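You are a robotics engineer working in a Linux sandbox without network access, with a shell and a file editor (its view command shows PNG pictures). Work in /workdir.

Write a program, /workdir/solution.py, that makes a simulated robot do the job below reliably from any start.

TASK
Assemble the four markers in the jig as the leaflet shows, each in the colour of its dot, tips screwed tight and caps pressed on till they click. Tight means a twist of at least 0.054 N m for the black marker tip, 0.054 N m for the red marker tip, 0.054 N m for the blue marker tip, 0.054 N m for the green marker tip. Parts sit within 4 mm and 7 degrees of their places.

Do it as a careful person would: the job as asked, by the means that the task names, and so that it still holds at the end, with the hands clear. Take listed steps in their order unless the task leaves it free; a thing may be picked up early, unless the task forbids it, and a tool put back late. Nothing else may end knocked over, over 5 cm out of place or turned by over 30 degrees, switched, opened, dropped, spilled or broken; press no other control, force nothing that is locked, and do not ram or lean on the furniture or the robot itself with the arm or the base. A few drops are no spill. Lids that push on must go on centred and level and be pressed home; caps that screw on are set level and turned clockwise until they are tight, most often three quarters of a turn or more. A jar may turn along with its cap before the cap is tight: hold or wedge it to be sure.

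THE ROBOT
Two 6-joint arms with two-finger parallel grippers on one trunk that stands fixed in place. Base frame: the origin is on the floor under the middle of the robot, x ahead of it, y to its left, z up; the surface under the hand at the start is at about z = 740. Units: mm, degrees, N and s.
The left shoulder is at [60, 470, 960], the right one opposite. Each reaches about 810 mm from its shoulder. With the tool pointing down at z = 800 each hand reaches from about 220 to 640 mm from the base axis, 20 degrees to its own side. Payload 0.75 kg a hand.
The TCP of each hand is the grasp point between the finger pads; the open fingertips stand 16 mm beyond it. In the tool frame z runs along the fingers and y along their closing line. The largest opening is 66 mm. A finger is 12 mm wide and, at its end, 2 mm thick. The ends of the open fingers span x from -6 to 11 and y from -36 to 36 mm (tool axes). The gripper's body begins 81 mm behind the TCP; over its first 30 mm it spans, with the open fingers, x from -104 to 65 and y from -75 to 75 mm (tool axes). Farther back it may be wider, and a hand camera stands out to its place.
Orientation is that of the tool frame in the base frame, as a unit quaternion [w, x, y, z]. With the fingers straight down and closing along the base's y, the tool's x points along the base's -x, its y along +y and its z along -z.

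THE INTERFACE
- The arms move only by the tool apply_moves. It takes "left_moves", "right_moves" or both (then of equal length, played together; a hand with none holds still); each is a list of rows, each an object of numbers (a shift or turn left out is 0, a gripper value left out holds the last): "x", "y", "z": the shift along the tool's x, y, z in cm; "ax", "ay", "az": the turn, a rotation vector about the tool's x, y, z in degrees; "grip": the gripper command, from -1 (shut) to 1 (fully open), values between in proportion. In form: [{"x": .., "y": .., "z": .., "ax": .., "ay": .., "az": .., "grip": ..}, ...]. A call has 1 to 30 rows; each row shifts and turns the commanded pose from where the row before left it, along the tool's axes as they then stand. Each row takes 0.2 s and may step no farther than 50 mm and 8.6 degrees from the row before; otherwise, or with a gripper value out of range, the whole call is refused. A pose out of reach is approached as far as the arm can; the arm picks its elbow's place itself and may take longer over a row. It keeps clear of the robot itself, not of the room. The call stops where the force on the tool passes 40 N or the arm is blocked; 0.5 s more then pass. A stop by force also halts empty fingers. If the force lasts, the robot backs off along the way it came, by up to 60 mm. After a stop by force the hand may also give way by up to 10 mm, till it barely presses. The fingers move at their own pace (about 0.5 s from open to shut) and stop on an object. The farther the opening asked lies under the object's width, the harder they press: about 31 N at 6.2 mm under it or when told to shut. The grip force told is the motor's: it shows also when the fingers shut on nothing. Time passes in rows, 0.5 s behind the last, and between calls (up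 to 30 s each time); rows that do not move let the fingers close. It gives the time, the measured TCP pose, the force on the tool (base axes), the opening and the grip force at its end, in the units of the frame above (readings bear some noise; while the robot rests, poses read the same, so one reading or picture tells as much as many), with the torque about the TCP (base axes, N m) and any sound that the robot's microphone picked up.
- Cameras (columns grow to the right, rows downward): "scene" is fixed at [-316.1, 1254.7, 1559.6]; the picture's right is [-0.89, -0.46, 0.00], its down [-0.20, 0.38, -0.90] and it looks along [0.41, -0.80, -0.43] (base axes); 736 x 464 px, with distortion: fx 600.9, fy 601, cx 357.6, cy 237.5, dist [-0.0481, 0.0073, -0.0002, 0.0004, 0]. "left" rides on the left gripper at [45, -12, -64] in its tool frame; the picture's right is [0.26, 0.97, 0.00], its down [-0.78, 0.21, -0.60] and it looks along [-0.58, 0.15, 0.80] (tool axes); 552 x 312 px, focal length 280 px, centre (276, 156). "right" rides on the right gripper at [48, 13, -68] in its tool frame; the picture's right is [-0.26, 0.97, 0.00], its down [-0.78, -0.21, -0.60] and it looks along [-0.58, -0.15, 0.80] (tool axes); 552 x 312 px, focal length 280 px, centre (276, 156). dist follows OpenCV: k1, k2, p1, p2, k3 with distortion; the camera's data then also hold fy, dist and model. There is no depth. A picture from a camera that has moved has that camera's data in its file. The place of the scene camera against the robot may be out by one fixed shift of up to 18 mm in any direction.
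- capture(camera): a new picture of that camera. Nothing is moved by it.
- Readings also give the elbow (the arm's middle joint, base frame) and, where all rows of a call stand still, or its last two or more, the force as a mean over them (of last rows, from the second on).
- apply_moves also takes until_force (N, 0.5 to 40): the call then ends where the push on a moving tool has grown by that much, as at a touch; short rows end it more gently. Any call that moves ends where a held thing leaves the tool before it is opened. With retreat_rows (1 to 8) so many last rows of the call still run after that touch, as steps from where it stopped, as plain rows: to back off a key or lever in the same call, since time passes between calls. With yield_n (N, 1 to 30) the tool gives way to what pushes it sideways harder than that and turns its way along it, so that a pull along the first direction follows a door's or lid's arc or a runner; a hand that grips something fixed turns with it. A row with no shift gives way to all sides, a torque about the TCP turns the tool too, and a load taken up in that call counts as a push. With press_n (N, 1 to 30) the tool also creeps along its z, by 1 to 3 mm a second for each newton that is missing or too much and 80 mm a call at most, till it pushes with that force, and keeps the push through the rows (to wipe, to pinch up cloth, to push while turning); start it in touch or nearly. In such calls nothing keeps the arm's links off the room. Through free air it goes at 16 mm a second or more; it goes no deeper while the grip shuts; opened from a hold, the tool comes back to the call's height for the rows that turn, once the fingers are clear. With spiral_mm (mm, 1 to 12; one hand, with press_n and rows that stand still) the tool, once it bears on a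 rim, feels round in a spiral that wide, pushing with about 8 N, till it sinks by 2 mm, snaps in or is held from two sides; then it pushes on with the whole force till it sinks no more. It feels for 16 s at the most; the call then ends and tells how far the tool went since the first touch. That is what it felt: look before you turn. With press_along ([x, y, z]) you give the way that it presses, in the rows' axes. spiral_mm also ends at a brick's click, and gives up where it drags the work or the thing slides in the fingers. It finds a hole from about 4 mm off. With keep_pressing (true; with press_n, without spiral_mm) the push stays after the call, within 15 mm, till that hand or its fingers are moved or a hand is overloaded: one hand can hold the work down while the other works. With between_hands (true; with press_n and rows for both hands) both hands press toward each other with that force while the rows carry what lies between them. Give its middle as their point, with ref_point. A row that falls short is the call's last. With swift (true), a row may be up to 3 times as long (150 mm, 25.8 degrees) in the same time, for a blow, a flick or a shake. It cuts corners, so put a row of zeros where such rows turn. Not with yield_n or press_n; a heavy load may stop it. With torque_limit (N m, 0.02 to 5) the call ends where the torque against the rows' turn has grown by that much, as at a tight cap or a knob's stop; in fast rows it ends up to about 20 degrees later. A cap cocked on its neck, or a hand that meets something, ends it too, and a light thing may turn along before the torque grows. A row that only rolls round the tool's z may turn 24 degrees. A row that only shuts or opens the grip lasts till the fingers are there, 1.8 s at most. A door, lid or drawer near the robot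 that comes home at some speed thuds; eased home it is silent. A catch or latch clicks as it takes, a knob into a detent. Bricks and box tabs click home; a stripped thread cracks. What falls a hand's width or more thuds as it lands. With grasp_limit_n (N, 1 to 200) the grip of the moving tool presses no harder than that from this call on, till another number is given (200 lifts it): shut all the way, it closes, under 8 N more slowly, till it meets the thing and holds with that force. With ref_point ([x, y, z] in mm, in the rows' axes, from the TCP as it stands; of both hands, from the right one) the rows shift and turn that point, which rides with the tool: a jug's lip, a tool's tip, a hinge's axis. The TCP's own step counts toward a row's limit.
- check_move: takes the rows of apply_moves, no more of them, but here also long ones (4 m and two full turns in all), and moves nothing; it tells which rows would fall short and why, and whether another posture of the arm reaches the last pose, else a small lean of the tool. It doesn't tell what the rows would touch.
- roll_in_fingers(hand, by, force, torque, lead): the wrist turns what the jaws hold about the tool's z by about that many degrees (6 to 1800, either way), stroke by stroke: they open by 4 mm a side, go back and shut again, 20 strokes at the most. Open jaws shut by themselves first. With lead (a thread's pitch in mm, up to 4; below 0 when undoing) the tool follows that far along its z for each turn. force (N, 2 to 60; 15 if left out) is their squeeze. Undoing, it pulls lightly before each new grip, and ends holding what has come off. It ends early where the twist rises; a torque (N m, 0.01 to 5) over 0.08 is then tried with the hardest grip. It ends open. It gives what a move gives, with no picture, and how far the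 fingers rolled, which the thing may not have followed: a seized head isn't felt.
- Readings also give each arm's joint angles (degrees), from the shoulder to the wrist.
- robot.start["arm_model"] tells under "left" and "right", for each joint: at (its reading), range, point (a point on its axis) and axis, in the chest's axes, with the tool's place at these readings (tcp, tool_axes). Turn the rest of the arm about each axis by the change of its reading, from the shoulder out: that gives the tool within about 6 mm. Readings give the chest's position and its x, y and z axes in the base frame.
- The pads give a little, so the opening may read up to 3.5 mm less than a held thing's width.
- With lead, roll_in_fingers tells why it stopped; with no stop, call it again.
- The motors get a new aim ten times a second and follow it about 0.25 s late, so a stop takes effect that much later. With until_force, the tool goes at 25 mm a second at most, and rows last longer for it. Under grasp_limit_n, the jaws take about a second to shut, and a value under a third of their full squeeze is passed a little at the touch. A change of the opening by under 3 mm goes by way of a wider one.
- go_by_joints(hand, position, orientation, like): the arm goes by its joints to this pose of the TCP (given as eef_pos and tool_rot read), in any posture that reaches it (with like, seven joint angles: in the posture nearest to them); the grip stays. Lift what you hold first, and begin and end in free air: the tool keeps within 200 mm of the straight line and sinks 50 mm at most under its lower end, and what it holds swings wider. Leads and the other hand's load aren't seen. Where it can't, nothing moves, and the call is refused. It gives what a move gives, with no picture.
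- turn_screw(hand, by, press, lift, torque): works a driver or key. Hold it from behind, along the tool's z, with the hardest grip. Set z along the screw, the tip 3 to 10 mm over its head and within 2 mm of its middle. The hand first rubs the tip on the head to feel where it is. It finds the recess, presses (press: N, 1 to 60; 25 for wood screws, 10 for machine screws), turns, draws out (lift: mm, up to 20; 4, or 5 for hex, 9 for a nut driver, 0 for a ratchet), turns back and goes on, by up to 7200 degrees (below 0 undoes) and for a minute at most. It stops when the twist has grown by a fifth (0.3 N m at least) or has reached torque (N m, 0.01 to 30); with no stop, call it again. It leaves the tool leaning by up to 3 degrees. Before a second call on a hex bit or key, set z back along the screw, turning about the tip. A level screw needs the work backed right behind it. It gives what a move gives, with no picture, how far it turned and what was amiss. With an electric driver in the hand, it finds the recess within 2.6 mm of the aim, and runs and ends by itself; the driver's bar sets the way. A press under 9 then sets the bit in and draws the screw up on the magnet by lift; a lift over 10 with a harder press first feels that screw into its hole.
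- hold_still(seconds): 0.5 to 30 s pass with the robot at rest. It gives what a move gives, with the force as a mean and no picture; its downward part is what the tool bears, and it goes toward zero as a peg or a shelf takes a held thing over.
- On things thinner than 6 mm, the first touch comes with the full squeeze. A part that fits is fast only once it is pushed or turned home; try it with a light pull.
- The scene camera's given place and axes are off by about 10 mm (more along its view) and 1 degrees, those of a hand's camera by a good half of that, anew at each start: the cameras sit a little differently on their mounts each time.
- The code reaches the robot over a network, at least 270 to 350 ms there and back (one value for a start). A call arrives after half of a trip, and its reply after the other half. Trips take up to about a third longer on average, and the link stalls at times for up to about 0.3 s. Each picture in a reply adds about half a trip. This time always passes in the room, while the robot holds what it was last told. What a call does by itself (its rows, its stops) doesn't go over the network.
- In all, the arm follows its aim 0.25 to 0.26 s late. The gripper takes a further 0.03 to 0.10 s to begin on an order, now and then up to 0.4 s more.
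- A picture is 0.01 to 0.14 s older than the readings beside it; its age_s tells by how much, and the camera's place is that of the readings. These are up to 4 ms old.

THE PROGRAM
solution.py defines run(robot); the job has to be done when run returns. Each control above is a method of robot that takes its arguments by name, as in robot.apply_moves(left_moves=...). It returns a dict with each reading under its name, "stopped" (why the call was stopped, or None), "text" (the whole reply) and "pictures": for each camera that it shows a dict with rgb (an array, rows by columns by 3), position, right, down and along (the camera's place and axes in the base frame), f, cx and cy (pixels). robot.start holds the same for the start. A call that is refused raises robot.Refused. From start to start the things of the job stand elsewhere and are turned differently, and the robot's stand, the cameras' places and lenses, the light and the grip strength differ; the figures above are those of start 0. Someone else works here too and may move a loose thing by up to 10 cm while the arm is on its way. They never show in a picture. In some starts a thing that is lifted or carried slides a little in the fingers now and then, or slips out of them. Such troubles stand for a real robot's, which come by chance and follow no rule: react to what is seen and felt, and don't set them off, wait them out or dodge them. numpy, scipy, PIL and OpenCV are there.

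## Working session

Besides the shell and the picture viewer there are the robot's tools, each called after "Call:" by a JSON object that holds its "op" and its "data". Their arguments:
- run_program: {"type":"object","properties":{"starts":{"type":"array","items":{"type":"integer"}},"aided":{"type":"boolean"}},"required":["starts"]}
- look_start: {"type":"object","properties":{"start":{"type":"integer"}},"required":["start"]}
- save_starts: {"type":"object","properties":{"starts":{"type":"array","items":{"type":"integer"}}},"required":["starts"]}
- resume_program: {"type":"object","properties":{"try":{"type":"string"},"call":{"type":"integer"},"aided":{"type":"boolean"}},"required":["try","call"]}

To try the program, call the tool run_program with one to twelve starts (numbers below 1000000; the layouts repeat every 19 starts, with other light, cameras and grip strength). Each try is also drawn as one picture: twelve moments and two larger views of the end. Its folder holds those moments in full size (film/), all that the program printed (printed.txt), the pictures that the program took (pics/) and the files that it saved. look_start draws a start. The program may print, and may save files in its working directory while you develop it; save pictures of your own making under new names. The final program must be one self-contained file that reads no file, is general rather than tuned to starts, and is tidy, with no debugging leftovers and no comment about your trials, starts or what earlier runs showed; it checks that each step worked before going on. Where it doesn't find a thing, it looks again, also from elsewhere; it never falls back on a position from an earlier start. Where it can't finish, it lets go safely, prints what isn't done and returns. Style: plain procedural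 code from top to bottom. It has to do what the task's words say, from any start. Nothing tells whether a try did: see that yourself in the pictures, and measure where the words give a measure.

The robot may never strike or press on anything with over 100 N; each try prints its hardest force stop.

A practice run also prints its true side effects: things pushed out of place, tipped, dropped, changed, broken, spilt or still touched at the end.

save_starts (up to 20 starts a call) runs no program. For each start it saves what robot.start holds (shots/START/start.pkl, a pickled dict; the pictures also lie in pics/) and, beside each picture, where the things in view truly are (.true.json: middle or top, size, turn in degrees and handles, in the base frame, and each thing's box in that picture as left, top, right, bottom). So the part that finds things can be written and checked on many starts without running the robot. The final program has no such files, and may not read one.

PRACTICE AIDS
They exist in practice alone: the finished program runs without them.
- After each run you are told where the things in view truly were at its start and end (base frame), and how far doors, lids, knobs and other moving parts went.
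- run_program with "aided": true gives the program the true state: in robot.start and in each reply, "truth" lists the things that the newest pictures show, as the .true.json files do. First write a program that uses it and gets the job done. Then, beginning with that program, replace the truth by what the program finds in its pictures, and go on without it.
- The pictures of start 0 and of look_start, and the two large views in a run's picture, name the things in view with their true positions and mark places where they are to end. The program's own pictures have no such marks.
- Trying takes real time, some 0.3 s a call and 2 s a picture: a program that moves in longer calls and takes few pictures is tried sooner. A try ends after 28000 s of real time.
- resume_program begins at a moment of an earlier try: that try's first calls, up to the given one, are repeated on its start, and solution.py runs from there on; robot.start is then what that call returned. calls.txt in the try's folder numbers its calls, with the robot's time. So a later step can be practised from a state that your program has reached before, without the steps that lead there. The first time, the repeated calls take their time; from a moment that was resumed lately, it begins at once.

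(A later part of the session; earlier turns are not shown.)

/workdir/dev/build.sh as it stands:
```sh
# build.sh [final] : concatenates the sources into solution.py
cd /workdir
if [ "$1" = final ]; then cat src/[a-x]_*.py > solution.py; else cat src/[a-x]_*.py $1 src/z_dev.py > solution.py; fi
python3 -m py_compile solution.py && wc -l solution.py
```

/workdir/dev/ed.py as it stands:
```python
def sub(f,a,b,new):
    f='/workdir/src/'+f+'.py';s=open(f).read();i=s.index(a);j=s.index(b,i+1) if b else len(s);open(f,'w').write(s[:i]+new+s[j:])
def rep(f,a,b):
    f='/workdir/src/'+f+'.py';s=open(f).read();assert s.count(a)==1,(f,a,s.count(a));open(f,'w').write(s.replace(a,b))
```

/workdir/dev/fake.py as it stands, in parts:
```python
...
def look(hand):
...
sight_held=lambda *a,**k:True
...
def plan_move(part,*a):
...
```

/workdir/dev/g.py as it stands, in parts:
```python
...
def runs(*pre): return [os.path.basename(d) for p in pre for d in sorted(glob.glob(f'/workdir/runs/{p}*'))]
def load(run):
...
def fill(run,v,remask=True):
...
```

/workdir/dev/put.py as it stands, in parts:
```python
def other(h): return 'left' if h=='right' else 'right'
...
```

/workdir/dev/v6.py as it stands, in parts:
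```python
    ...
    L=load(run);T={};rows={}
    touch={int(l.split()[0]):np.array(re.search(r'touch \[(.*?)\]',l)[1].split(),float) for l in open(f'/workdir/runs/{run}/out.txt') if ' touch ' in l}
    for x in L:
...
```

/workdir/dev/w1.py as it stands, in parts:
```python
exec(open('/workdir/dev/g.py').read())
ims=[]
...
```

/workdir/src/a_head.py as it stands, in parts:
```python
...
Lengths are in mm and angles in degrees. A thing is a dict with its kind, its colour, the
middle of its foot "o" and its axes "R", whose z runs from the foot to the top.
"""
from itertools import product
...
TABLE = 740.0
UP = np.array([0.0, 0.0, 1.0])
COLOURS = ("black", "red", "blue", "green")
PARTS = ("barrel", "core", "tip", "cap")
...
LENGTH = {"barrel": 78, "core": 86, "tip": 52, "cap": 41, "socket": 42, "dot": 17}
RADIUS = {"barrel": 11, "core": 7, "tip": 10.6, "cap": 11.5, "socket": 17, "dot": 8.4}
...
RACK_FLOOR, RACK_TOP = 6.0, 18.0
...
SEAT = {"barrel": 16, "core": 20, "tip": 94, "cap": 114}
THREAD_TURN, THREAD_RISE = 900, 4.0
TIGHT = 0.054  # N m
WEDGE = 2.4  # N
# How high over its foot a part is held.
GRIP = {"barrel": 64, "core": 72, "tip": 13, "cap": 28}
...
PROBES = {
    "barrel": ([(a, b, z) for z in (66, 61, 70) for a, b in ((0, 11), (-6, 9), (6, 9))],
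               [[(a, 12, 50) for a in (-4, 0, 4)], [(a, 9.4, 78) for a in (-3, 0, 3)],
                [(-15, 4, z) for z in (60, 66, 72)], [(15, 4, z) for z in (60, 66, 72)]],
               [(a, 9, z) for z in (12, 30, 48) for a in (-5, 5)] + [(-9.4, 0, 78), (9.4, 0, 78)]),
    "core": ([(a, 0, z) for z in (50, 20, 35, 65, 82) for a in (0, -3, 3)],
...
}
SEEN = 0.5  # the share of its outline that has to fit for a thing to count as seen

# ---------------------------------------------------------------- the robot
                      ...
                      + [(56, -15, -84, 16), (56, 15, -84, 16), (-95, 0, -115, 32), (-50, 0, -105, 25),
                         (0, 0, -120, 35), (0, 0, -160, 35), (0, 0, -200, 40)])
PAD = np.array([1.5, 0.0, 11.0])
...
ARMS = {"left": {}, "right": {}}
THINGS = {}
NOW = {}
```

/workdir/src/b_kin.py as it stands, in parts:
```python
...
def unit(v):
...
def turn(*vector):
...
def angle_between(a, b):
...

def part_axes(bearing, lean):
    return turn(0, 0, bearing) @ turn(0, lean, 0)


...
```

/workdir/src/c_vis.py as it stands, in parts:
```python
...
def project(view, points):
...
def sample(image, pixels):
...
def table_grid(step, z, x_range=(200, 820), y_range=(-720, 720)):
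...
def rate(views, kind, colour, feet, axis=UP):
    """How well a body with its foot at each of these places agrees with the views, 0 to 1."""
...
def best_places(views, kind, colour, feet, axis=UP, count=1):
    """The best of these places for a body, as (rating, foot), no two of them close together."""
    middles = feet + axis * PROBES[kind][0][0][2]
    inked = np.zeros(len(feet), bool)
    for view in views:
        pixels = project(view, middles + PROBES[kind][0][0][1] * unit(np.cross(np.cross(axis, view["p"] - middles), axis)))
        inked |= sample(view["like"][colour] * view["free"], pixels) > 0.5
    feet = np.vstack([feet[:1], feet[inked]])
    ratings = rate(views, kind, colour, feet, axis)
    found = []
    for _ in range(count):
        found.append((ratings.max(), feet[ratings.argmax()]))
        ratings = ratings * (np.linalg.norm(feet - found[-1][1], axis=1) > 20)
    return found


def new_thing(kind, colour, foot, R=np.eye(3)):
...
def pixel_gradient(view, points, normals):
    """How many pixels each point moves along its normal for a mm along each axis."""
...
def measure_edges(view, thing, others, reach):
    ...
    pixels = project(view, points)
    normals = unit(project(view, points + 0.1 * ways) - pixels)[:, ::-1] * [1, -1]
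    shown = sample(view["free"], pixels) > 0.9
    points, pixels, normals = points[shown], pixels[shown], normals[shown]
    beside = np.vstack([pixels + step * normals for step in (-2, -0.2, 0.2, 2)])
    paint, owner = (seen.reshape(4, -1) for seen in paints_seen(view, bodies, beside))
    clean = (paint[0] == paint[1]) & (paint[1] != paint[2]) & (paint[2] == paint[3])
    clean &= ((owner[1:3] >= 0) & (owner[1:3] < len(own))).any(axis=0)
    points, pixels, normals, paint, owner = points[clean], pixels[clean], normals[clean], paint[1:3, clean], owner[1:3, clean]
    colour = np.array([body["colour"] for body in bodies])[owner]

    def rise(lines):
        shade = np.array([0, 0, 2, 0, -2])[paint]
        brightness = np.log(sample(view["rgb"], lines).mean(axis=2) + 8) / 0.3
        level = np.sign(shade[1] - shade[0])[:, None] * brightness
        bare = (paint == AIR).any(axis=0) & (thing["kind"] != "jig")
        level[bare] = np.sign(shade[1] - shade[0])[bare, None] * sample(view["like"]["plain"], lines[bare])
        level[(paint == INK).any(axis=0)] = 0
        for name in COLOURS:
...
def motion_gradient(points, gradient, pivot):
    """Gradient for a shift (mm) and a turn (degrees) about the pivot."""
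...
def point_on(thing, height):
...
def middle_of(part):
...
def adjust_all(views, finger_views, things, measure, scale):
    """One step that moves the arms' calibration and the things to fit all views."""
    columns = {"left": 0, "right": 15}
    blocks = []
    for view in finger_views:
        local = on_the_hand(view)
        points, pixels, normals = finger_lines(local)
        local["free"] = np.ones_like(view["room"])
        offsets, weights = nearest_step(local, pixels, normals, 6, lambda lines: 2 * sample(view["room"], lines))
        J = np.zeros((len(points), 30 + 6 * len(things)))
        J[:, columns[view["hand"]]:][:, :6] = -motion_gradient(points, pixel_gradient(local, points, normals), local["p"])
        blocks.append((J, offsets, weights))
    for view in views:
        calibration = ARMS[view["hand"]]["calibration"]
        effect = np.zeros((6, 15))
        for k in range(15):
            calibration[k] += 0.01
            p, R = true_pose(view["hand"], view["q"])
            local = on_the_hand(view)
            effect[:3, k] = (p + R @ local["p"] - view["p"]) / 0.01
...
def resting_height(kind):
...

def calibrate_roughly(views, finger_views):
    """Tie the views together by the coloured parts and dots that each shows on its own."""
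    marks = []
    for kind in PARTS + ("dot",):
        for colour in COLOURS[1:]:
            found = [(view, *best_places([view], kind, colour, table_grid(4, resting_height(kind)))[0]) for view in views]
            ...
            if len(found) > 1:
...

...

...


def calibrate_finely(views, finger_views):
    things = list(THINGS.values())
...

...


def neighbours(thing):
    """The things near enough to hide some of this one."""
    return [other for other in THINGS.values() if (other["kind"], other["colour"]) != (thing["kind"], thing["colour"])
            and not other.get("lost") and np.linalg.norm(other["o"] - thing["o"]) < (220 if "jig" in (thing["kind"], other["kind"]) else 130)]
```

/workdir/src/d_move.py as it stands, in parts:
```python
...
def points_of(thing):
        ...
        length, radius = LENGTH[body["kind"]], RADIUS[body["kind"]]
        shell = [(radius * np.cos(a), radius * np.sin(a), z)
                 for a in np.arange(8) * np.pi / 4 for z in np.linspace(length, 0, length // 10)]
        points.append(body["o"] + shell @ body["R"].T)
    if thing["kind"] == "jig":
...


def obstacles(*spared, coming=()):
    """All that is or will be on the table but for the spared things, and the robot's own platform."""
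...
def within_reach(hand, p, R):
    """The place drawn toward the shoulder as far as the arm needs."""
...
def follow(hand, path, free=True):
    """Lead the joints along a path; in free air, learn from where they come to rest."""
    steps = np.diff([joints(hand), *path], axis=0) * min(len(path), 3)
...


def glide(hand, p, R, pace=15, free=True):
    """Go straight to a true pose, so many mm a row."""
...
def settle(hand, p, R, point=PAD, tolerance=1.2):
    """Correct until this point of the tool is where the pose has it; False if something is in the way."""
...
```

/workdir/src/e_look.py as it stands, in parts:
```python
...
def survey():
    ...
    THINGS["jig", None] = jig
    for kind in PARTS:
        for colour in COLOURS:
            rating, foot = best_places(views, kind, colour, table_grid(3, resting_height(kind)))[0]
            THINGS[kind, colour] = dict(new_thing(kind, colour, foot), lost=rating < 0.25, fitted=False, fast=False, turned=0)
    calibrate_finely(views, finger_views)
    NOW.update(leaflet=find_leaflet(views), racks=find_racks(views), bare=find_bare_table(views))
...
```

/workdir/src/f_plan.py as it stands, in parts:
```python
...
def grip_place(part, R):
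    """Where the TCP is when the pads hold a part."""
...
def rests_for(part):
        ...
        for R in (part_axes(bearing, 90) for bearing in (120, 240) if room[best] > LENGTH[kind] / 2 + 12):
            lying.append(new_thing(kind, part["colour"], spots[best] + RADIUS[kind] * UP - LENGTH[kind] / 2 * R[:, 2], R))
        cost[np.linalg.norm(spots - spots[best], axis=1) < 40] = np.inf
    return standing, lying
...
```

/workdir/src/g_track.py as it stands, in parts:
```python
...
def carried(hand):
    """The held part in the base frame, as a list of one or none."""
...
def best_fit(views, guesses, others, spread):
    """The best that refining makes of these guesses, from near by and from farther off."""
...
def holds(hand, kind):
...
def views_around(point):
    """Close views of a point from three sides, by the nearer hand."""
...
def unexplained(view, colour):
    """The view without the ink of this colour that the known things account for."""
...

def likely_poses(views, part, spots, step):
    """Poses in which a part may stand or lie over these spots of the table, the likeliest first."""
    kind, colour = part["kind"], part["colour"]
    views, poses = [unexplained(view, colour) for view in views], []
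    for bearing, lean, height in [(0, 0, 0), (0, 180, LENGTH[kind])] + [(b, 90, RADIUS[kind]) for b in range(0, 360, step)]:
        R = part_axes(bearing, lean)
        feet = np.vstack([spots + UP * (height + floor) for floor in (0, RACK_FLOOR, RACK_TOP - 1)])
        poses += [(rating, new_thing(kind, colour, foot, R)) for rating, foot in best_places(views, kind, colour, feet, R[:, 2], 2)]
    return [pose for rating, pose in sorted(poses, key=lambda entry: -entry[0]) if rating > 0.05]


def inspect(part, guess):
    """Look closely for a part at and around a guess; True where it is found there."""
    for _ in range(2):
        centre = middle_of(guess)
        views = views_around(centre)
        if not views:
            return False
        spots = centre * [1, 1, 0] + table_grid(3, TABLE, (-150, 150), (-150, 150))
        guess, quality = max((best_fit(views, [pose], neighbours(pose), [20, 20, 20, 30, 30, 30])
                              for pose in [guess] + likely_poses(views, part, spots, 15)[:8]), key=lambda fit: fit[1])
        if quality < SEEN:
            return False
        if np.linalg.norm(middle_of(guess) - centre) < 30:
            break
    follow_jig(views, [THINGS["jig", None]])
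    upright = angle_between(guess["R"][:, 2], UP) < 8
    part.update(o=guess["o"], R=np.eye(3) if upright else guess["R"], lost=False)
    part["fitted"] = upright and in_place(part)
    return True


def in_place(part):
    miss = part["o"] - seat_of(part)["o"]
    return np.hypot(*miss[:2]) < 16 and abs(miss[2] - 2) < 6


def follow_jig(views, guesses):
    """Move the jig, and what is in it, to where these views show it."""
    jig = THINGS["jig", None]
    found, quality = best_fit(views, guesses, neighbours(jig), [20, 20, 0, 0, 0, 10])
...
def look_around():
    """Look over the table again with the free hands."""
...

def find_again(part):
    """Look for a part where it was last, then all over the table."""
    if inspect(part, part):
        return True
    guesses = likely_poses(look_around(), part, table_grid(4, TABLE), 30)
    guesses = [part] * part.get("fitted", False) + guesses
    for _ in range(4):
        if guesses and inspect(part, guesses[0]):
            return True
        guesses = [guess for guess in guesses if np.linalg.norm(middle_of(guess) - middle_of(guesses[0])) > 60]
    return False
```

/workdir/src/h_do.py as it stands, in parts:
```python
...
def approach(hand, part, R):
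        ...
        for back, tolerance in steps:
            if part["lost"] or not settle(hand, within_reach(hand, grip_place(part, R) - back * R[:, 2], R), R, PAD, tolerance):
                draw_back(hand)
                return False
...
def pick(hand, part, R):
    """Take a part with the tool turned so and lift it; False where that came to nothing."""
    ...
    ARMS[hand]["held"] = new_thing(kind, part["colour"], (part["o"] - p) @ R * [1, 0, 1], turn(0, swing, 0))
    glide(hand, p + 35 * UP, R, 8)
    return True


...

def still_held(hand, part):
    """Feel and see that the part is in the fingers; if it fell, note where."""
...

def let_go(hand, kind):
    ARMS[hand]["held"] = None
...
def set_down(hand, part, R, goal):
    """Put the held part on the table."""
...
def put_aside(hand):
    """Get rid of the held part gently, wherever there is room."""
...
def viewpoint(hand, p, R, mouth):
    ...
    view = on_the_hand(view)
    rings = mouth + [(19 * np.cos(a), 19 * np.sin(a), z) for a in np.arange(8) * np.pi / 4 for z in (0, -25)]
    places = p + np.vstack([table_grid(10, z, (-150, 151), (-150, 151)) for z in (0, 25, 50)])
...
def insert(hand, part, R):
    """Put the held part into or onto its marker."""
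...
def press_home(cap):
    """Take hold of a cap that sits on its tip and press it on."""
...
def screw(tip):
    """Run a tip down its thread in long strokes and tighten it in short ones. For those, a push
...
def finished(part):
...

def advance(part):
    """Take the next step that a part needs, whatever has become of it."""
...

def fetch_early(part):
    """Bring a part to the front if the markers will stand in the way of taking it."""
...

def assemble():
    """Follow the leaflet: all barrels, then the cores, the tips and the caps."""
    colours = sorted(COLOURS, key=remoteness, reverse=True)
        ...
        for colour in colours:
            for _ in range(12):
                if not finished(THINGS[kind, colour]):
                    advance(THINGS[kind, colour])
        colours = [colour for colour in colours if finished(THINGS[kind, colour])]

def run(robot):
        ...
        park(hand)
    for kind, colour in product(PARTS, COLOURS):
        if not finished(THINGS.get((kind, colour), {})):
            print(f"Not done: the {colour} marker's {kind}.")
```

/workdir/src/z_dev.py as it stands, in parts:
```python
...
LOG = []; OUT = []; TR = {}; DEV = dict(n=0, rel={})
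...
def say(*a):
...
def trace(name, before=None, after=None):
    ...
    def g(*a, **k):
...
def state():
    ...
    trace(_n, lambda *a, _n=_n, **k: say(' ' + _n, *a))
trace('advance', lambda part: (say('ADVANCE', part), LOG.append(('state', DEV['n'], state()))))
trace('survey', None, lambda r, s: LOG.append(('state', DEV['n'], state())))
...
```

View /workdir/dev/m.png

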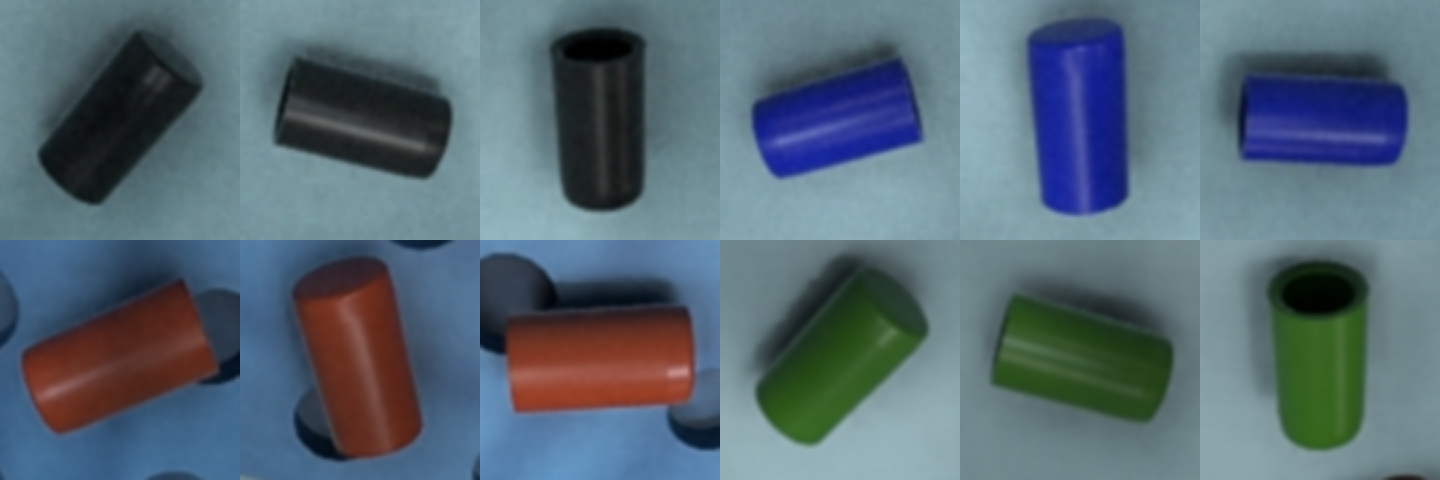

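```bash
cd /workdir && python3 - <<'E'
exec(open('dev/ed.py').read())
rep('a_head','''                         (0, 0, -120, 35), (0, 0, -160, 35), (0, 0, -200, 40)])''','''                         (0, 0, -45, 10), (0, 0, -120, 35), (0, 0, -160, 35), (0, 0, -200, 40)])''')
sub('g_track','def likely_poses','def in_place','''def likely_poses(views, part, spots, step):
    """Poses in which a part may stand or lie over these spots of the table, the likeliest first."""
    kind, colour = part["kind"], part["colour"]
    views, room, poses = [unexplained(view, colour) for view in views], obstacles(), []
    lying = [(bearing, 90, RADIUS[kind]) for bearing in range(0, 360, step)]
    for bearing, lean, height in [(0, 0, 0), (0, 180, LENGTH[kind])] + lying:
        R = part_axes(bearing, lean)
        feet = np.vstack([spots + UP * (height + floor) for floor in (0, RACK_FLOOR, RACK_TOP - 1)])
        feet = feet[room.query(feet + LENGTH[kind] / 2 * R[:, 2], distance_upper_bound=6)[0] > 5.8]
        poses += [(rating, new_thing(kind, colour, foot, R))
                  for rating, foot in best_places(views, kind, colour, feet, R[:, 2], 2)]
    return [pose for rating, pose in sorted(poses, key=lambda entry: -entry[0]) if rating > 0.05]


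def turn_over(part):
    """Take a part's other end for its foot."""
    part.update(o=point_on(part, LENGTH[part["kind"]]), R=part["R"] @ turn(0, 180, 0))


def wrong_way_round(views, part):
    """Whether a core is taken to stand on its head, or a cap's dark opening to be its top."""
    if part["kind"] != "cap":
        return part["kind"] == "core" and part["R"][2, 2] < 0
    votes = 0
    for view, end in product(views, (-1, 1)):
        face = point_on(part, (1 + end) * LENGTH["cap"] / 2)
        inside, rim = (np.median(sample(view["rgb"], project(view, face + ring(radius) @ part["R"].T)).max(axis=1))
                       for radius in (2, 10))
        facing = end * part["R"][:, 2] @ unit(view["p"] - face)
        votes += end * max(0, facing - 0.1) * np.clip(0.6 - inside / (rim + 1), -0.3, 0.3)
    return votes > 0


def inspect(part, guess):
    """Look closely for a part at and around a guess; True where it is found there."""
    for _ in range(2):
        centre = middle_of(guess)
        views = views_around(centre)
        if not views:
            return False
        spots = centre * [1, 1, 0] + table_grid(3, TABLE, (-150, 150), (-150, 150))
        fits = [best_fit(views, [pose], neighbours(pose), [20, 20, 20, 30, 30, 30])
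                for pose in [guess] + likely_poses(views, part, spots, 15)[:8]]
        guess, quality = max(fits, key=lambda fit: fit[1])
        if quality < SEEN:
            return False
        if np.linalg.norm(middle_of(guess) - centre) < 30:
            break
    follow_jig(views, [THINGS["jig", None]])
    if wrong_way_round(views, guess):
        turn_over(guess)
    upright = angle_between(guess["R"][:, 2], UP) < 8
    part.update(o=guess["o"], R=np.eye(3) if upright else guess["R"], lost=False)
    part["fitted"] = upright and in_place(part)
    return True


''')
rep('b_kin','def part_axes','''def ring(radius, z=0, count=8):
    angles = np.linspace(0, 2 * np.pi, count, endpoint=False)
    return np.c_[radius * np.cos(angles), radius * np.sin(angles), np.full(count, z)]


def part_axes''')
E
cat dev/h.py | head -20 | cut -c1-200
cat > dev/w2.py <<'E'
exec(open('/workdir/dev/g.py').read())
import re
for run in runs(*sys.argv[1:]):
    try: txt=open(f'/workdir/runs/{run}/out.txt').read().splitlines()
    except Exception: continue
    ls=[l for l in txt if ' inspect ' in l]
    if not ls: continue
    L=load(run)
    for l in ls:
        n=int(l.split()[0]);F=[x for x in L if x[0]=='fit' and x[1]==n and x[3]['kind']!='jig']
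        if not F: continue
        x=max(F,key=lambda x:x[7][1]);t=x[7][0]
        if x[7][1]<.35: continue
        V=[fill(run,v) for v in x[2]]
        print(run,n,t['colour'],t['kind'],f'q{x[7][1]:.2f}','rate %.2f'%rate(V,t['kind'],t['colour'],t['o'][None],t['R'][:,2])[0],middle_of(t).round(),t['R'][:,2].round(1),'flip' if wrong_way_round(V,t) else '',l[l.find(' T'):][-30:])
E
python3 dev/w2.py 021 024 025
```

```text
import sys,glob,pickle,time,types
sys.path.insert(0,'/workdir/dev')
for f in sorted(glob.glob('/workdir/src/[a-x]_*.py')): exec(compile(open(f).read(),f,'exec'))
from plot import panel,sheet
np.set_printoptions(suppress=True,linewidth=220,precision=2)
def load_survey(run):
    L=pickle.load(open(f'/workdir/runs/{run}/log.pkl','rb'));wake(types.SimpleNamespace(start=L[0][1]));V=[];T={}
    for t,r in L:
        if isinstance(r,dict):
            if 'left_eef_pos' in r: NOW['reading']=r
            if t=='cap':
                for h,p in r['pictures'].items():
                    if h!='scene': V.append(make_view(h,p))
            for th in r.get('truth',[]):
                n=th['name'].split();T.setdefault((n[-1],n[0] if len(n)>2 else None),th)
    return V,T
def draw(view,uv,k=1,good=None):
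    im=cv2.resize(view['rgb'][...,::-1].clip(0,255).astype(np.uint8),None,fx=k,fy=k,interpolation=cv2.INTER_CUBIC)
    for i,p in enumerate(uv):
        if abs(p).max()<3000: cv2.circle(im,tuple(np.round(((p+.5)*k-.5)*16).astype(int).tolist()),12,(0,255,255) if good is None or good[i] else (255,0,255),-1,cv2.LINE_AA,4)
021_start23 561 black cap q0.92 rate 0.59 [362.  73. 759.] [-0.  0.  1.]  False T [362, 74] z740 y-53 t0
021_start28 612 red tip q0.80 rate 0.18 [489. 105. 862.] [-0.  0.  1.]  False T [491, 108] z834 y20 t0
021_start28 723 red tip q0.50 rate 0.38 [324. -25. 773.] [-0.4  0.9 -0.3]  alse T [351, -66] z771 y19 t64
021_start28 806 black tip q0.80 rate 0.14 [478. 186. 862.] [-0. -0.  1.]  lse T [479, 190] z834 y-132 t0
021_start28 923 black tip q0.82 rate 0.40 [406. -67. 752.] [ 0.4 -0.9 -0. ]  alse T [408, -64] z740 y22 t90
021_start30 795 blue cap q0.86 rate 0.77 [ 553. -474.  763.] [-0.  0.  1.]  alse T [547, -478] z740 y83 t0
024_start44 824 blue cap q0.96 rate 0.61 [277. -93. 760.] [0. 0. 1.]  alse T [272, -95] z740 y-34 t0
024_start45 137 blue core q0.78 rate 0.80 [622. 436. 784.] [0. 0. 1.]  alse T [623, 426] z746 y-92 t0
024_start46 613 black cap q0.97 rate 0.63 [295. -71. 760.] [-0. -0.  1.]  alse T [295, -68] z740 y-68 t0
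024_start47 683 red cap q0.97 rate 0.91 [347. -24. 760.] [ 0. -0.  1.]  lse T [349, -21] z740 y-146 t0
025_start57 579 black cap q0.97 rate 0.51 [ 588. -216.  751.] [-0.1 -1.  -0. ] flip lse T [594, -219] z735 y-5 t90
025_start57 692 black cap q0.95 rate 0.76 [544. -48. 760.] [-0. -0.  1.]  False T [550, -51] z740 y21 t0
025_start57 733 red cap q0.96 rate 0.44 [322. -86. 753.] [-0.7 -0.7  0. ]  lse T [328, -88] z736 y137 t90
025_start57 794 green cap q0.95 rate 0.68 [ 444. -168.  776.] [-0.  0.  1.]  6.3] axis [0.0 0.0 1.0] False 
025_start57 806 green cap q0.96 rate 0.68 [ 444. -168.  776.] [-0.  0.  1.]  6.4] axis [0.0 0.0 1.0] False 
025_start57 818 green cap q0.97 rate 0.73 [ 444. -168.  776.] [0. 0. 1.]  6.2] axis [0.0 0.0 1.0] False 
025_start57 830 green cap q0.94 rate 0.67 [ 444. -168.  776.] [-0. -0.  1.]  6.5] axis [0.0 0.0 1.0] False 
025_start57 842 green cap q0.96 rate 0.71 [ 444. -168.  777.] [0. 0. 1.]  6.5] axis [0.0 0.0 1.0] False 
025_start57 854 green cap q0.96 rate 0.66 [ 444. -168.  776.] [-0.  0.  1.]  6.5] axis [0.0 0.0 1.0] False 
025_start58 97 blue barrel q0.38 rate 0.32 [809. -75. 758.] [ 0.2  1.  -0. ]   T [379, 567] z740 y115 t0
025_start58 119 blue barrel q0.37 rate 0.02 [879. 289. 769.] [ 0. -1. -0.]   T [379, 567] z740 y115 t0
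025_start58 169 blue barrel q0.86 rate 0.62 [388. 564. 779.] [-0.  0.  1.]  alse T [379, 567] z740 y115 t0
025_start58 211 green barrel q0.82 rate 0.47 [298. 122. 779.] [-0.  0.  1.]  lse T [294, 123] z740 y-153 t0
025_start58 258 red barrel q0.81 rate 0.59 [576. 206. 780.] [-0.  0.  1.]  lse T [571, 211] z740 y-141 t0
025_start58 357 green core q0.89 rate 0.40 [341.  49. 747.] [-0.2 -1.  -0. ] flip alse T [338, 51] z738 y170 t90
025_start58 701 blue cap q0.96 rate 0.47 [ 456. -225.  770.] [-0.9 -0.5  0. ]  se T [456, -222] z753 y-57 t89
025_start59 134 black barrel q0.92 rate 0.78 [568. 300. 751.] [-1.  -0.2  0. ]  lse T [565, 302] z736 y-77 t90
025_start59 209 blue core q0.93 rate 0.78 [437. 338. 800.] [-0. -0.  1.]  alse T [433, 339] z758 y-94 t0
025_start59 295 green tip q0.95 rate 0.72 [ 480. -213.  766.] [ 0.9  0.4 -0.1]  lse T [477, -211] z751 y75 t97
025_start59 517 blue tip q0.38 rate 0.52 [844.  77. 767.] [-0.9  0.5 -0. ]  (old) [37, -259] z-11 y61 t101
025_start59 524 blue tip q0.42 rate 0.71 [ 922. -119.  769.] [-0.7 -0.7  0.1]  (old) [37, -259] z-11 y61 t101
025_start59 530 blue tip q0.37 rate 0.00 [827. 117. 770.] [ 0.5  0.9 -0.1]  (old) [37, -259] z-11 y61 t101
025_start59 631 blue tip q0.38 rate 0.46 [929. -83. 756.] [ 0.2 -1.  -0.1]  (old) [37, -259] z-11 y61 t101
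025_start59 685 blue tip q0.37 rate 0.00 [840.  70. 768.] [0.9 0.4 0.1]  (old) [37, -259] z-11 y61 t101
025_start59 693 blue tip q0.45 rate 0.64 [ 919. -121.  771.] [-0.7 -0.7  0.1]  (old) [37, -259] z-11 y61 t101
025_start59 743 blue tip q0.36 rate 0.24 [920. -85. 754.] [ 0.2 -1.   0. ]  (old) [37, -259] z-11 y61 t101
025_start59 843 blue tip q0.37 rate 0.47 [846.  81. 767.] [-0.9  0.5 -0. ]  (old) [37, -259] z-11 y61 t101
025_start59 847 blue tip q0.37 rate 0.00 [830.  59. 773.] [ 0.6 -0.8 -0. ]  (old) [37, -259] z-11 y61 t101
025_start59 898 blue tip q0.36 rate 0.24 [920. -85. 758.] [ 0. -1. -0.]  (old) [37, -259] z-11 y61 t101
025_start59 998 blue tip q0.41 rate 0.50 [845.  81. 766.] [-0.9  0.5 -0. ]  (old) [37, -259] z-11 y61 t101
025_start59 1002 blue tip q0.48 rate 0.14 [872. 223. 764.] [-0.1  1.   0. ]  (old) [37, -259] z-11 y61 t101
025_start59 1167 green cap q0.97 rate 0.40 [512. -51. 752.] [-0.2  1.  -0. ]  se T [509, -49] z736 y-167 t90
025_start59 1212 red cap q0.95 rate 0.41 [ 363. -117.  753.] [ 0.9  0.4 -0. ]  se T [360, -115] z735 y115 t90
025_start59 1296 black cap q0.61 rate 0.14 [413. 121. 755.] [-0.8 -0.5  0.1]  lse T [634, -22] z738 y-71 t90
025_start60 196 red core q0.69 rate 0.54 [389. 260. 766.] [-0.9  0.4  0. ]  se T [393, 260] z755 y-110 t90
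025_start60 303 blue tip q0.89 rate 0.45 [339. -90. 749.] [ 0.1  1.  -0.2]  se T [343, -90] z731 y-45 t101
025_start60 424 red tip q0.90 rate 0.45 [ 354. -227.  749.] [ 0.4  0.9 -0.2]  se T [357, -227] z729 y-7 t101
025_start60 598 black tip q0.94 rate 0.67 [ 550. -378.  766.] [ 0. -0.  1.]  alse T [553, -379] z740 y29 t0
025_start60 759 black cap q1.00 rate 0.79 [533.  34. 761.] [-0.  0.  1.]  False T [538, 34] z740 y141 t0
025_start62 90 red barrel q0.80 rate 0.86 [506. 522. 751.] [-0.9  0.5  0. ]  alse T [499, 521] z735 y59 t90
025_start62 188 blue core q0.65 rate 0.92 [414. 300. 801.] [ 0. -0.  1.]  alse T [407, 299] z758 y-95 t0
025_start62 293 black core q0.62 rate 0.74 [412. 263. 789.] [ 0. -0.  1.]  alse T [406, 262] z746 y-93 t0
025_start63 129 green barrel q0.79 rate 0.48 [ 394. -138.  781.] [0. 0. 1.]  alse T [390, -140] z740 y75 t0
025_start63 253 green core q0.86 rate 0.46 [313.  59. 748.] [ 0.5 -0.8  0. ]  lse T [309, 58] z739 y-148 t90
025_start63 457 black tip q0.85 rate 0.25 [ 433. -167.  766.] [-0.7  0.7 -0.2]   T [429, -169] z745 y-151 t101
025_start63 483 green tip q0.90 rate 0.73 [359. -18. 750.] [ 0.5  0.8 -0.2]  lse T [356, -20] z732 y18 t101
```

```bash
cd /workdir && python3 - <<'E'
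exec(open('dev/ed.py').read())
rep('g_track','''    lying = [(bearing, 90''','''    spots = spots[cKDTree(NOW["leaflet"][:, :2]).query(spots[:, :2])[0] > 9]
    lying = [(bearing, 90''')
rep('g_track','''        if quality < SEEN:
            return False
        if np''','''        if quality < FOUND:
            return False
        if np''')
rep('a_head','''SEEN = 0.5  # the share of its outline that has to fit for a thing to count as seen
''','''# The share of a thing's outline that has to fit: where it is expected, and where it is searched for.
SEEN, FOUND = 0.5, 0.56
''')
rep('a_head','''THREAD_TURN, THREAD_RISE = 900, 4.0
TIGHT = 0.054  # N m
WEDGE = 2.4  # N
''','''# How far a tip turns and sinks on its thread, the twist (N m) that makes it tight, and the
# sideways push (N) that keeps its barrel from turning along.
THREAD_TURN, THREAD_RISE = 900, 4.0
TIGHT, WEDGE = 0.054, 2.4
''')
sub('g_track','def find_again',None,'''def find_again(part):
    """Look for a part where it was last, then all over the table from changing places."""
    if inspect(part, part):
        return True
    for _ in range(3):
        guesses = likely_poses(look_around(), part, table_grid(4, TABLE), 30)
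        guesses = [part] * part["fitted"] + guesses
        for _ in range(3):
            if guesses and inspect(part, guesses[0]):
                return True
            guesses = [guess for guess in guesses if np.linalg.norm(middle_of(guess) - middle_of(guesses[0])) > 60]
    return False
''')
rep('h_do','''    glide(hand, p + 35 * UP, R, 8)
    return True
''','''    glide(hand, p + 35 * UP, R, 8)
    return not fell(hand, part)
''')
sub('h_do','def still_held','def let_go','''def fell(hand, part):
    """Feel whether the part has left the fingers; if so, note where and open them."""
    if holds(hand, part["kind"]):
        return False
    part.update(o=middle_of(carried(hand)[0]) * [1, 1, 0] + TABLE * UP, R=np.eye(3))
    let_go(hand, part["kind"])
    return True


def still_held(hand, part):
    return not fell(hand, part) and sight_held(look(hand))


''')
sub('h_do','def advance','def fetch_early','''def carry(part):
    """Bring a loose part into the jig or a step nearer to it; False where no hand can get at it."""
    hand, take, put, goal = plan_move(part)
    if not hand and part["kind"] == "core":
        turn_over(part)
        hand, take, put, goal = plan_move(part)
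    if not hand:
        part["lost"] = True
        return False
    if pick(hand, part, take):
        if goal.get("fitted"):
            insert(hand, part, put)
        else:
            set_down(hand, part, put, goal)
        if ARMS[hand]["held"]:
            put_aside(hand)
    return True


def fit(part):
    """Take the steps that a part still needs, whatever has become of it."""
    for _ in range(14):
        if finished(part):
            return
        if part["lost"]:
            if not find_again(part):
                return
        elif not part["fitted"]:
            if not carry(part):
                return
        elif part["kind"] == "tip":
            screw(part)
        else:
            press_home(part)


''')
rep('h_do','''            for _ in range(12):
                if not finished(THINGS[kind, colour]):
                    advance(THINGS[kind, colour])
''','''            fit(THINGS[kind, colour])
''')
rep('h_do','''            assemble()
        else''','''            for _ in range(2):
                assemble()
        else''')
s=open('src/h_do.py').read().replace('def fit(part)','def finish(part)').replace(' fit(THINGS',' finish(THINGS');open('src/h_do.py','w').write(s)
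rep('z_dev',"trace('advance', lambda part: (say('ADVANCE', part), LOG.append(('state', DEV['n'], state()))))","for _n in ('carry', 'find_again', 'screw', 'press_home'): trace(_n, lambda part: (say('ADVANCE', part), LOG.append(('state', DEV['n'], state()))))")
E
awk 'length>120{print FILENAME":"FNR": "length}' src/[a-x]_*.py; cat dev/fakeall.sh
```

```text
src/c_vis.py:106: 123
src/c_vis.py:237: 126
src/c_vis.py:341: 122
src/c_vis.py:380: 122
src/c_vis.py:384: 126
src/c_vis.py:386: 135
src/c_vis.py:392: 121
src/c_vis.py:410: 142
src/e_look.py:75: 126
src/f_plan.py:76: 122
src/h_do.py:14: 128
export OMP_NUM_THREADS=1 OPENBLAS_NUM_THREADS=1; (python3 dev/fake.py 0 1 2 3 4 5 6 7 8 9 > /tmp/a.txt 2>&1 & python3 dev/fake.py 10 11 12 13 14 15 16 17 18 > /tmp/b.txt 2>&1; wait); cat /tmp/a.txt /tmp/b.txt | sed 's/np.float64//' | grep -v '^  ' | cut -c1-330
```

```bash
cd /workdir && python3 - <<'E'
exec(open('dev/ed.py').read())
rep('c_vis','''    middles = feet + axis * PROBES[kind][0][0][2]
    inked = np.zeros(len(feet), bool)
    for view in views:
        pixels = project(view, middles + PROBES[kind][0][0][1] * unit(np.cross(np.cross(axis, view["p"] - middles), axis)))
''','''    _, forth, height = PROBES[kind][0][0]
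    middles, inked = feet + axis * height, np.zeros(len(feet), bool)
    for view in views:
        pixels = project(view, middles + forth * unit(np.cross(np.cross(axis, view["p"] - middles), axis)))
''')
rep('c_vis','''    points, pixels, normals, paint, owner = points[clean], pixels[clean], normals[clean], paint[1:3, clean], owner[1:3, clean]
    colour = np.array([body["colour"] for body in bodies])[owner]
''','''    points, pixels, normals, paint = points[clean], pixels[clean], normals[clean], paint[1:3, clean]
    colour = np.array([body["colour"] for body in bodies])[owner[1:3, clean]]
''')
rep('c_vis','''        J[:, columns[view["hand"]]:][:, :6] = -motion_gradient(points, pixel_gradient(local, points, normals), local["p"])
''','''        gradient = pixel_gradient(local, points, normals)
        J[:, columns[view["hand"]]:][:, :6] = -motion_gradient(points, gradient, local["p"])
''')
sub('c_vis','def calibrate_roughly','def calibrate_finely','''def landmark(views, kind, colour):
    """The middle of a thing's ink with its pixel in each view that shows it, as a list of one or none."""
    found = [(view, *best_places([view], kind, colour, table_grid(4, resting_height(kind)))[0]) for view in views]
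    found = [(view, rating, foot + UP * PROBES[kind][0][0][2]) for view, rating, foot in found if rating > 0.45]
    if len(found) < 2:
        return []
    ratings, places = np.array([rating for _, rating, _ in found]), np.array([place for _, _, place in found])
    support = np.exp(-np.linalg.norm(places[:, None] - places, axis=2) / 30) @ ratings ** 2
    pixels = {id(view): (project(view, place), rating) for view, rating, place in found}
    return [dict(new_thing(kind, colour, places[support.argmax()]), pixels=pixels)]


def calibrate_roughly(views, finger_views):
    """Tie the views together by the coloured parts and dots that each shows on its own."""
    marks = [mark for kind, colour in product(PARTS + ("dot",), COLOURS[1:]) for mark in landmark(views, kind, colour)]

    def measure(view, mark):
        expected, points = project(view, mark["o"]), np.array([mark["o"]] * 2)
        pixel, rating = mark["pixels"].get(id(view), (expected, 0))
        return points, pixel_gradient(view, points, np.eye(2)), pixel - expected, np.full(2, 10 * rating)

    for scale in (30, 20, 12, 8, 5, 3, 2):
        adjust_all(views, finger_views, marks, measure, scale)


''')
sub('c_vis','def neighbours',None,'''def neighbours(thing):
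    """The things near enough to hide some of this one."""
    others = [other for key, other in THINGS.items() if key != (thing["kind"], thing["colour"])]
    return [other for other in others if not other.get("lost")
            and np.linalg.norm(other["o"] - thing["o"]) < (220 if "jig" in (thing["kind"], other["kind"]) else 130)]
''')
rep('e_look','''    for kind in PARTS:
        for colour in COLOURS:
            rating, foot = best_places(views, kind, colour, table_grid(3, resting_height(kind)))[0]
            THINGS[kind, colour] = dict(new_thing(kind, colour, foot), lost=rating < 0.25, fitted=False, fast=False, turned=0)
''','''    for kind, colour in product(PARTS, COLOURS):
        rating, foot = best_places(views, kind, colour, table_grid(3, resting_height(kind)))[0]
        part = THINGS[kind, colour] = new_thing(kind, colour, foot)
        part.update(lost=rating < 0.25, fitted=False, fast=False, turned=0)
''')
rep('f_plan','''            lying.append(new_thing(kind, part["colour"], spots[best] + RADIUS[kind] * UP - LENGTH[kind] / 2 * R[:, 2], R))
''','''            foot = spots[best] + RADIUS[kind] * UP - LENGTH[kind] / 2 * R[:, 2]
            lying.append(new_thing(kind, part["colour"], foot, R))
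''')
rep('h_do','''            if part["lost"] or not settle(hand, within_reach(hand, grip_place(part, R) - back * R[:, 2], R), R, PAD, tolerance):
''','''            place = within_reach(hand, grip_place(part, R) - back * R[:, 2], R)
            if part["lost"] or not settle(hand, place, R, PAD, tolerance):
''')
rep('d_move','''        shell = [(radius * np.cos(a), radius * np.sin(a), z)
                 for a in np.arange(8) * np.pi / 4 for z in np.linspace(length, 0, length // 10)]
''','''        shell = np.vstack([ring(radius, z) for z in np.linspace(length, 0, length // 10)])
''')
rep('h_do','''mouth + [(19 * np.cos(a), 19 * np.sin(a), z) for a in np.arange(8) * np.pi / 4 for z in (0, -25)]''','''mouth + np.vstack([ring(19), ring(19, -25)])''')
rep('a_head','''middle of its foot "o" and its axes "R", whose z runs from the foot to the top.
''','''middle of its foot "o" and its axes "R", whose z runs from the foot to the top. A part also
tells whether it is "lost" from sight, "fitted" in the jig, and "fast" (tight or clicked home).
''')
rep('d_move','''    """Lead the joints along a path; in free air, learn from where they come to rest."""''','''    """Lead the joints along a path. In free air, where they come to rest corrects the pose that
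    the robot is believed to aim at, the more so the more that pose is in doubt."""''')
E
awk 'length>120{print FILENAME":"FNR": "length}' src/[a-x]_*.py; sh dev/fakeall.sh; sh dev/build.sh
```

```text
0 cpu 9 t 1060 calls 434 pics 141 ((15.2), ('core', 'black')) l10 r20 *l0 r5 r0 l15 l25 *l0 r0 *l0 r0 r20 [l15:150] r5 [r0:310] r0 [r0:310] r0 [r0:310] r25 r10 r0 r0 0 []
1 cpu 10 t 1081 calls 436 pics 141 ((14.4), ('tip', 'red')) l10 l25 l5 l0 l15 l30 l0 l0 r20 [l15:150] r5 [r0:310] l10 [l0:310] *r0 l0 [l0:310] r20 r10 *r0 l5 *r0 l0 0 []
2 cpu 12 t 1077 calls 436 pics 141 ((17.4), ('core', 'green')) l10 l10 l25 l10 l15 l5 l0 l0 *r10 l10 [l10:140] *r0 l0 [l0:310] r30 [l0:310] r20 [l0:310] *r0 l15 l15 l25 r35 0 []
3 cpu 10 t 1098 calls 446 pics 144 ((13.8), ('tip', 'red')) EARLY-cap-black l20 l5 *l0 r5 l0 l25 l10 *l0 r5 l0 r10 [r10:150] r25 [l0:310] r0 [r0:310] *r5 l0 [l0:310] r15 r25 r0 l0 0 []
4 cpu 18 t 1175 calls 486 pics 153 ((11.1), ('cap', 'black')) EARLY-cap-black l35 l20 l5 l10 l40 l20 l5 l0 r25 [r40:100] *r10 l20 [l25:110] l10 [l0:310] l0 [l0:310] r30 r40 *r0 l5 *r0 l0 0 []
5 cpu 12 t 1216 calls 493 pics 154 ((11.0), ('tip', 'green')) l25 l15 *l0 r5 l5 l30 l20 *l0 r10 l5 r20 [r25:110] *r0 l15 [l20:130] r15 [r0:310] *r20 l5 [l0:310] r25 l25 r10 *r0 l5 0 []
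6 cpu 10 t 1087 calls 446 pics 145 ((16.5), ('core', 'black')) EARLY-cap-blue l15 l5 l30 r20 l20 l5 *l5 r5 *l5 r0 r15 [r20:130] *r5 l5 [l0:310] r5 [r0:310] r0 [r0:310] r15 r30 r5 r0 0 []
7 cpu 11 t 1040 calls 425 pics 139 ((11.7), ('tip', 'red')) l15 l0 l25 l35 l15 l10 l30 l5 r10 [r10:130] r25 [l0:310] r10 [r0:310] *r25 l0 [l0:310] r15 r30 r5 *r0 l0 0 []
8 cpu 11 t 1072 calls 437 pics 142 ((9.9), ('tip', 'black')) l15 l10 l30 *l0 r0 l20 l5 *l0 r5 *l0 r0 r15 [r20:130] l15 [l0:310] r5 [r0:310] r35 [r0:310] r15 l30 r5 r0 0 []
9 cpu 12 t 1226 calls 496 pics 154 ((11.7), ('cap', 'blue')) l20 *l0 r15 l20 l0 l20 *l0 r15 l10 l0 r25 [l25:110] r15 [r15:120] *r5 l5 [l0:310] *r0 l0 [l0:310] l35 r15 l15 *r10 l0 0 []
10 cpu 30 t 1339 calls 577 pics 170 ((13.2), ('cap', 'green')) r45 *l0 r30 l30 l20 *l0 r50 *l0 r30 l30 l25 r45 [r50:40] r30 [r45:100] r15 [r15:120] r0 [r0:310] r50 r30 r15 r5 0 []
11 cpu 17 t 1321 calls 535 pics 162 ((12.2), ('tip', 'black')) l30 l20 r30 *l15 r5 l35 l25 *l0 r20 *l0 r10 r30 [l40:90] *r0 l20 [l30:110] r20 [r25:120] r5 [r0:310] l35 *r20 l25 r20 r10 0 []
12 cpu 11 t 1087 calls 447 pics 145 ((14.8), ('core', 'red')) l15 l5 l30 *l0 r0 l20 l5 *l0 r5 *l0 r0 r25 [r20:130] *r15 l5 [l0:310] r25 [r0:310] r10 [r0:310] r15 r30 r5 r0 0 []
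13 cpu 10 t 1063 calls 432 pics 141 ((13.4), ('barrel', 'blue')) l30 l25 r30 *l0 r0 l15 l30 *l0 r0 *l0 r0 r20 [l15:150] r15 [r0:310] r0 [r0:310] r0 [r0:310] r20 r10 r0 r0 0 []
14 cpu 10 t 1108 calls 450 pics 145 ((13.6), ('cap', 'red')) l15 l5 r20 *l0 r0 l20 l5 *l0 r5 *l5 r0 r15 [r20:130] *r0 l5 [l0:310] r15 [r0:310] r0 [r0:310] r15 l30 r5 r0 0 []
15 cpu 11 t 1101 calls 449 pics 145 ((11.2), ('tip', 'red')) EARLY-cap-blue l15 l5 l30 r0 l20 l5 *l0 r5 *l0 r0 r20 [r20:130] *r0 l5 [l0:310] r5 [r0:310] r0 [r0:310] r20 l25 r5 r15 0 []
16 cpu 9 t 964 calls 402 pics 134 ((14.8), ('core', 'red')) l25 l20 l20 l20 l30 l25 l20 l20 r20 [r35:110] r5 [r0:310] r0 [r0:310] r0 [r0:310] r25 r10 r0 r0 0 []
17 cpu 9 t 946 calls 388 pics 131 ((10.9), ('tip', 'green')) l15 l0 l25 l10 l15 l5 l30 l0 r5 [r0:310] r15 [l0:310] r20 [r0:310] *r0 l0 [l0:310] r10 r20 r0 l30 0 []
18 cpu 11 t 1100 calls 448 pics 145 ((13.5), ('barrel', 'red')) l15 l15 l30 r30 l20 l5 *l5 r5 *l5 r0 r15 [r20:130] *r0 l5 [l0:310] r5 [r0:310] r15 [r0:310] r15 *r0 l5 r15 r0 0 []
1587 solution.py
```

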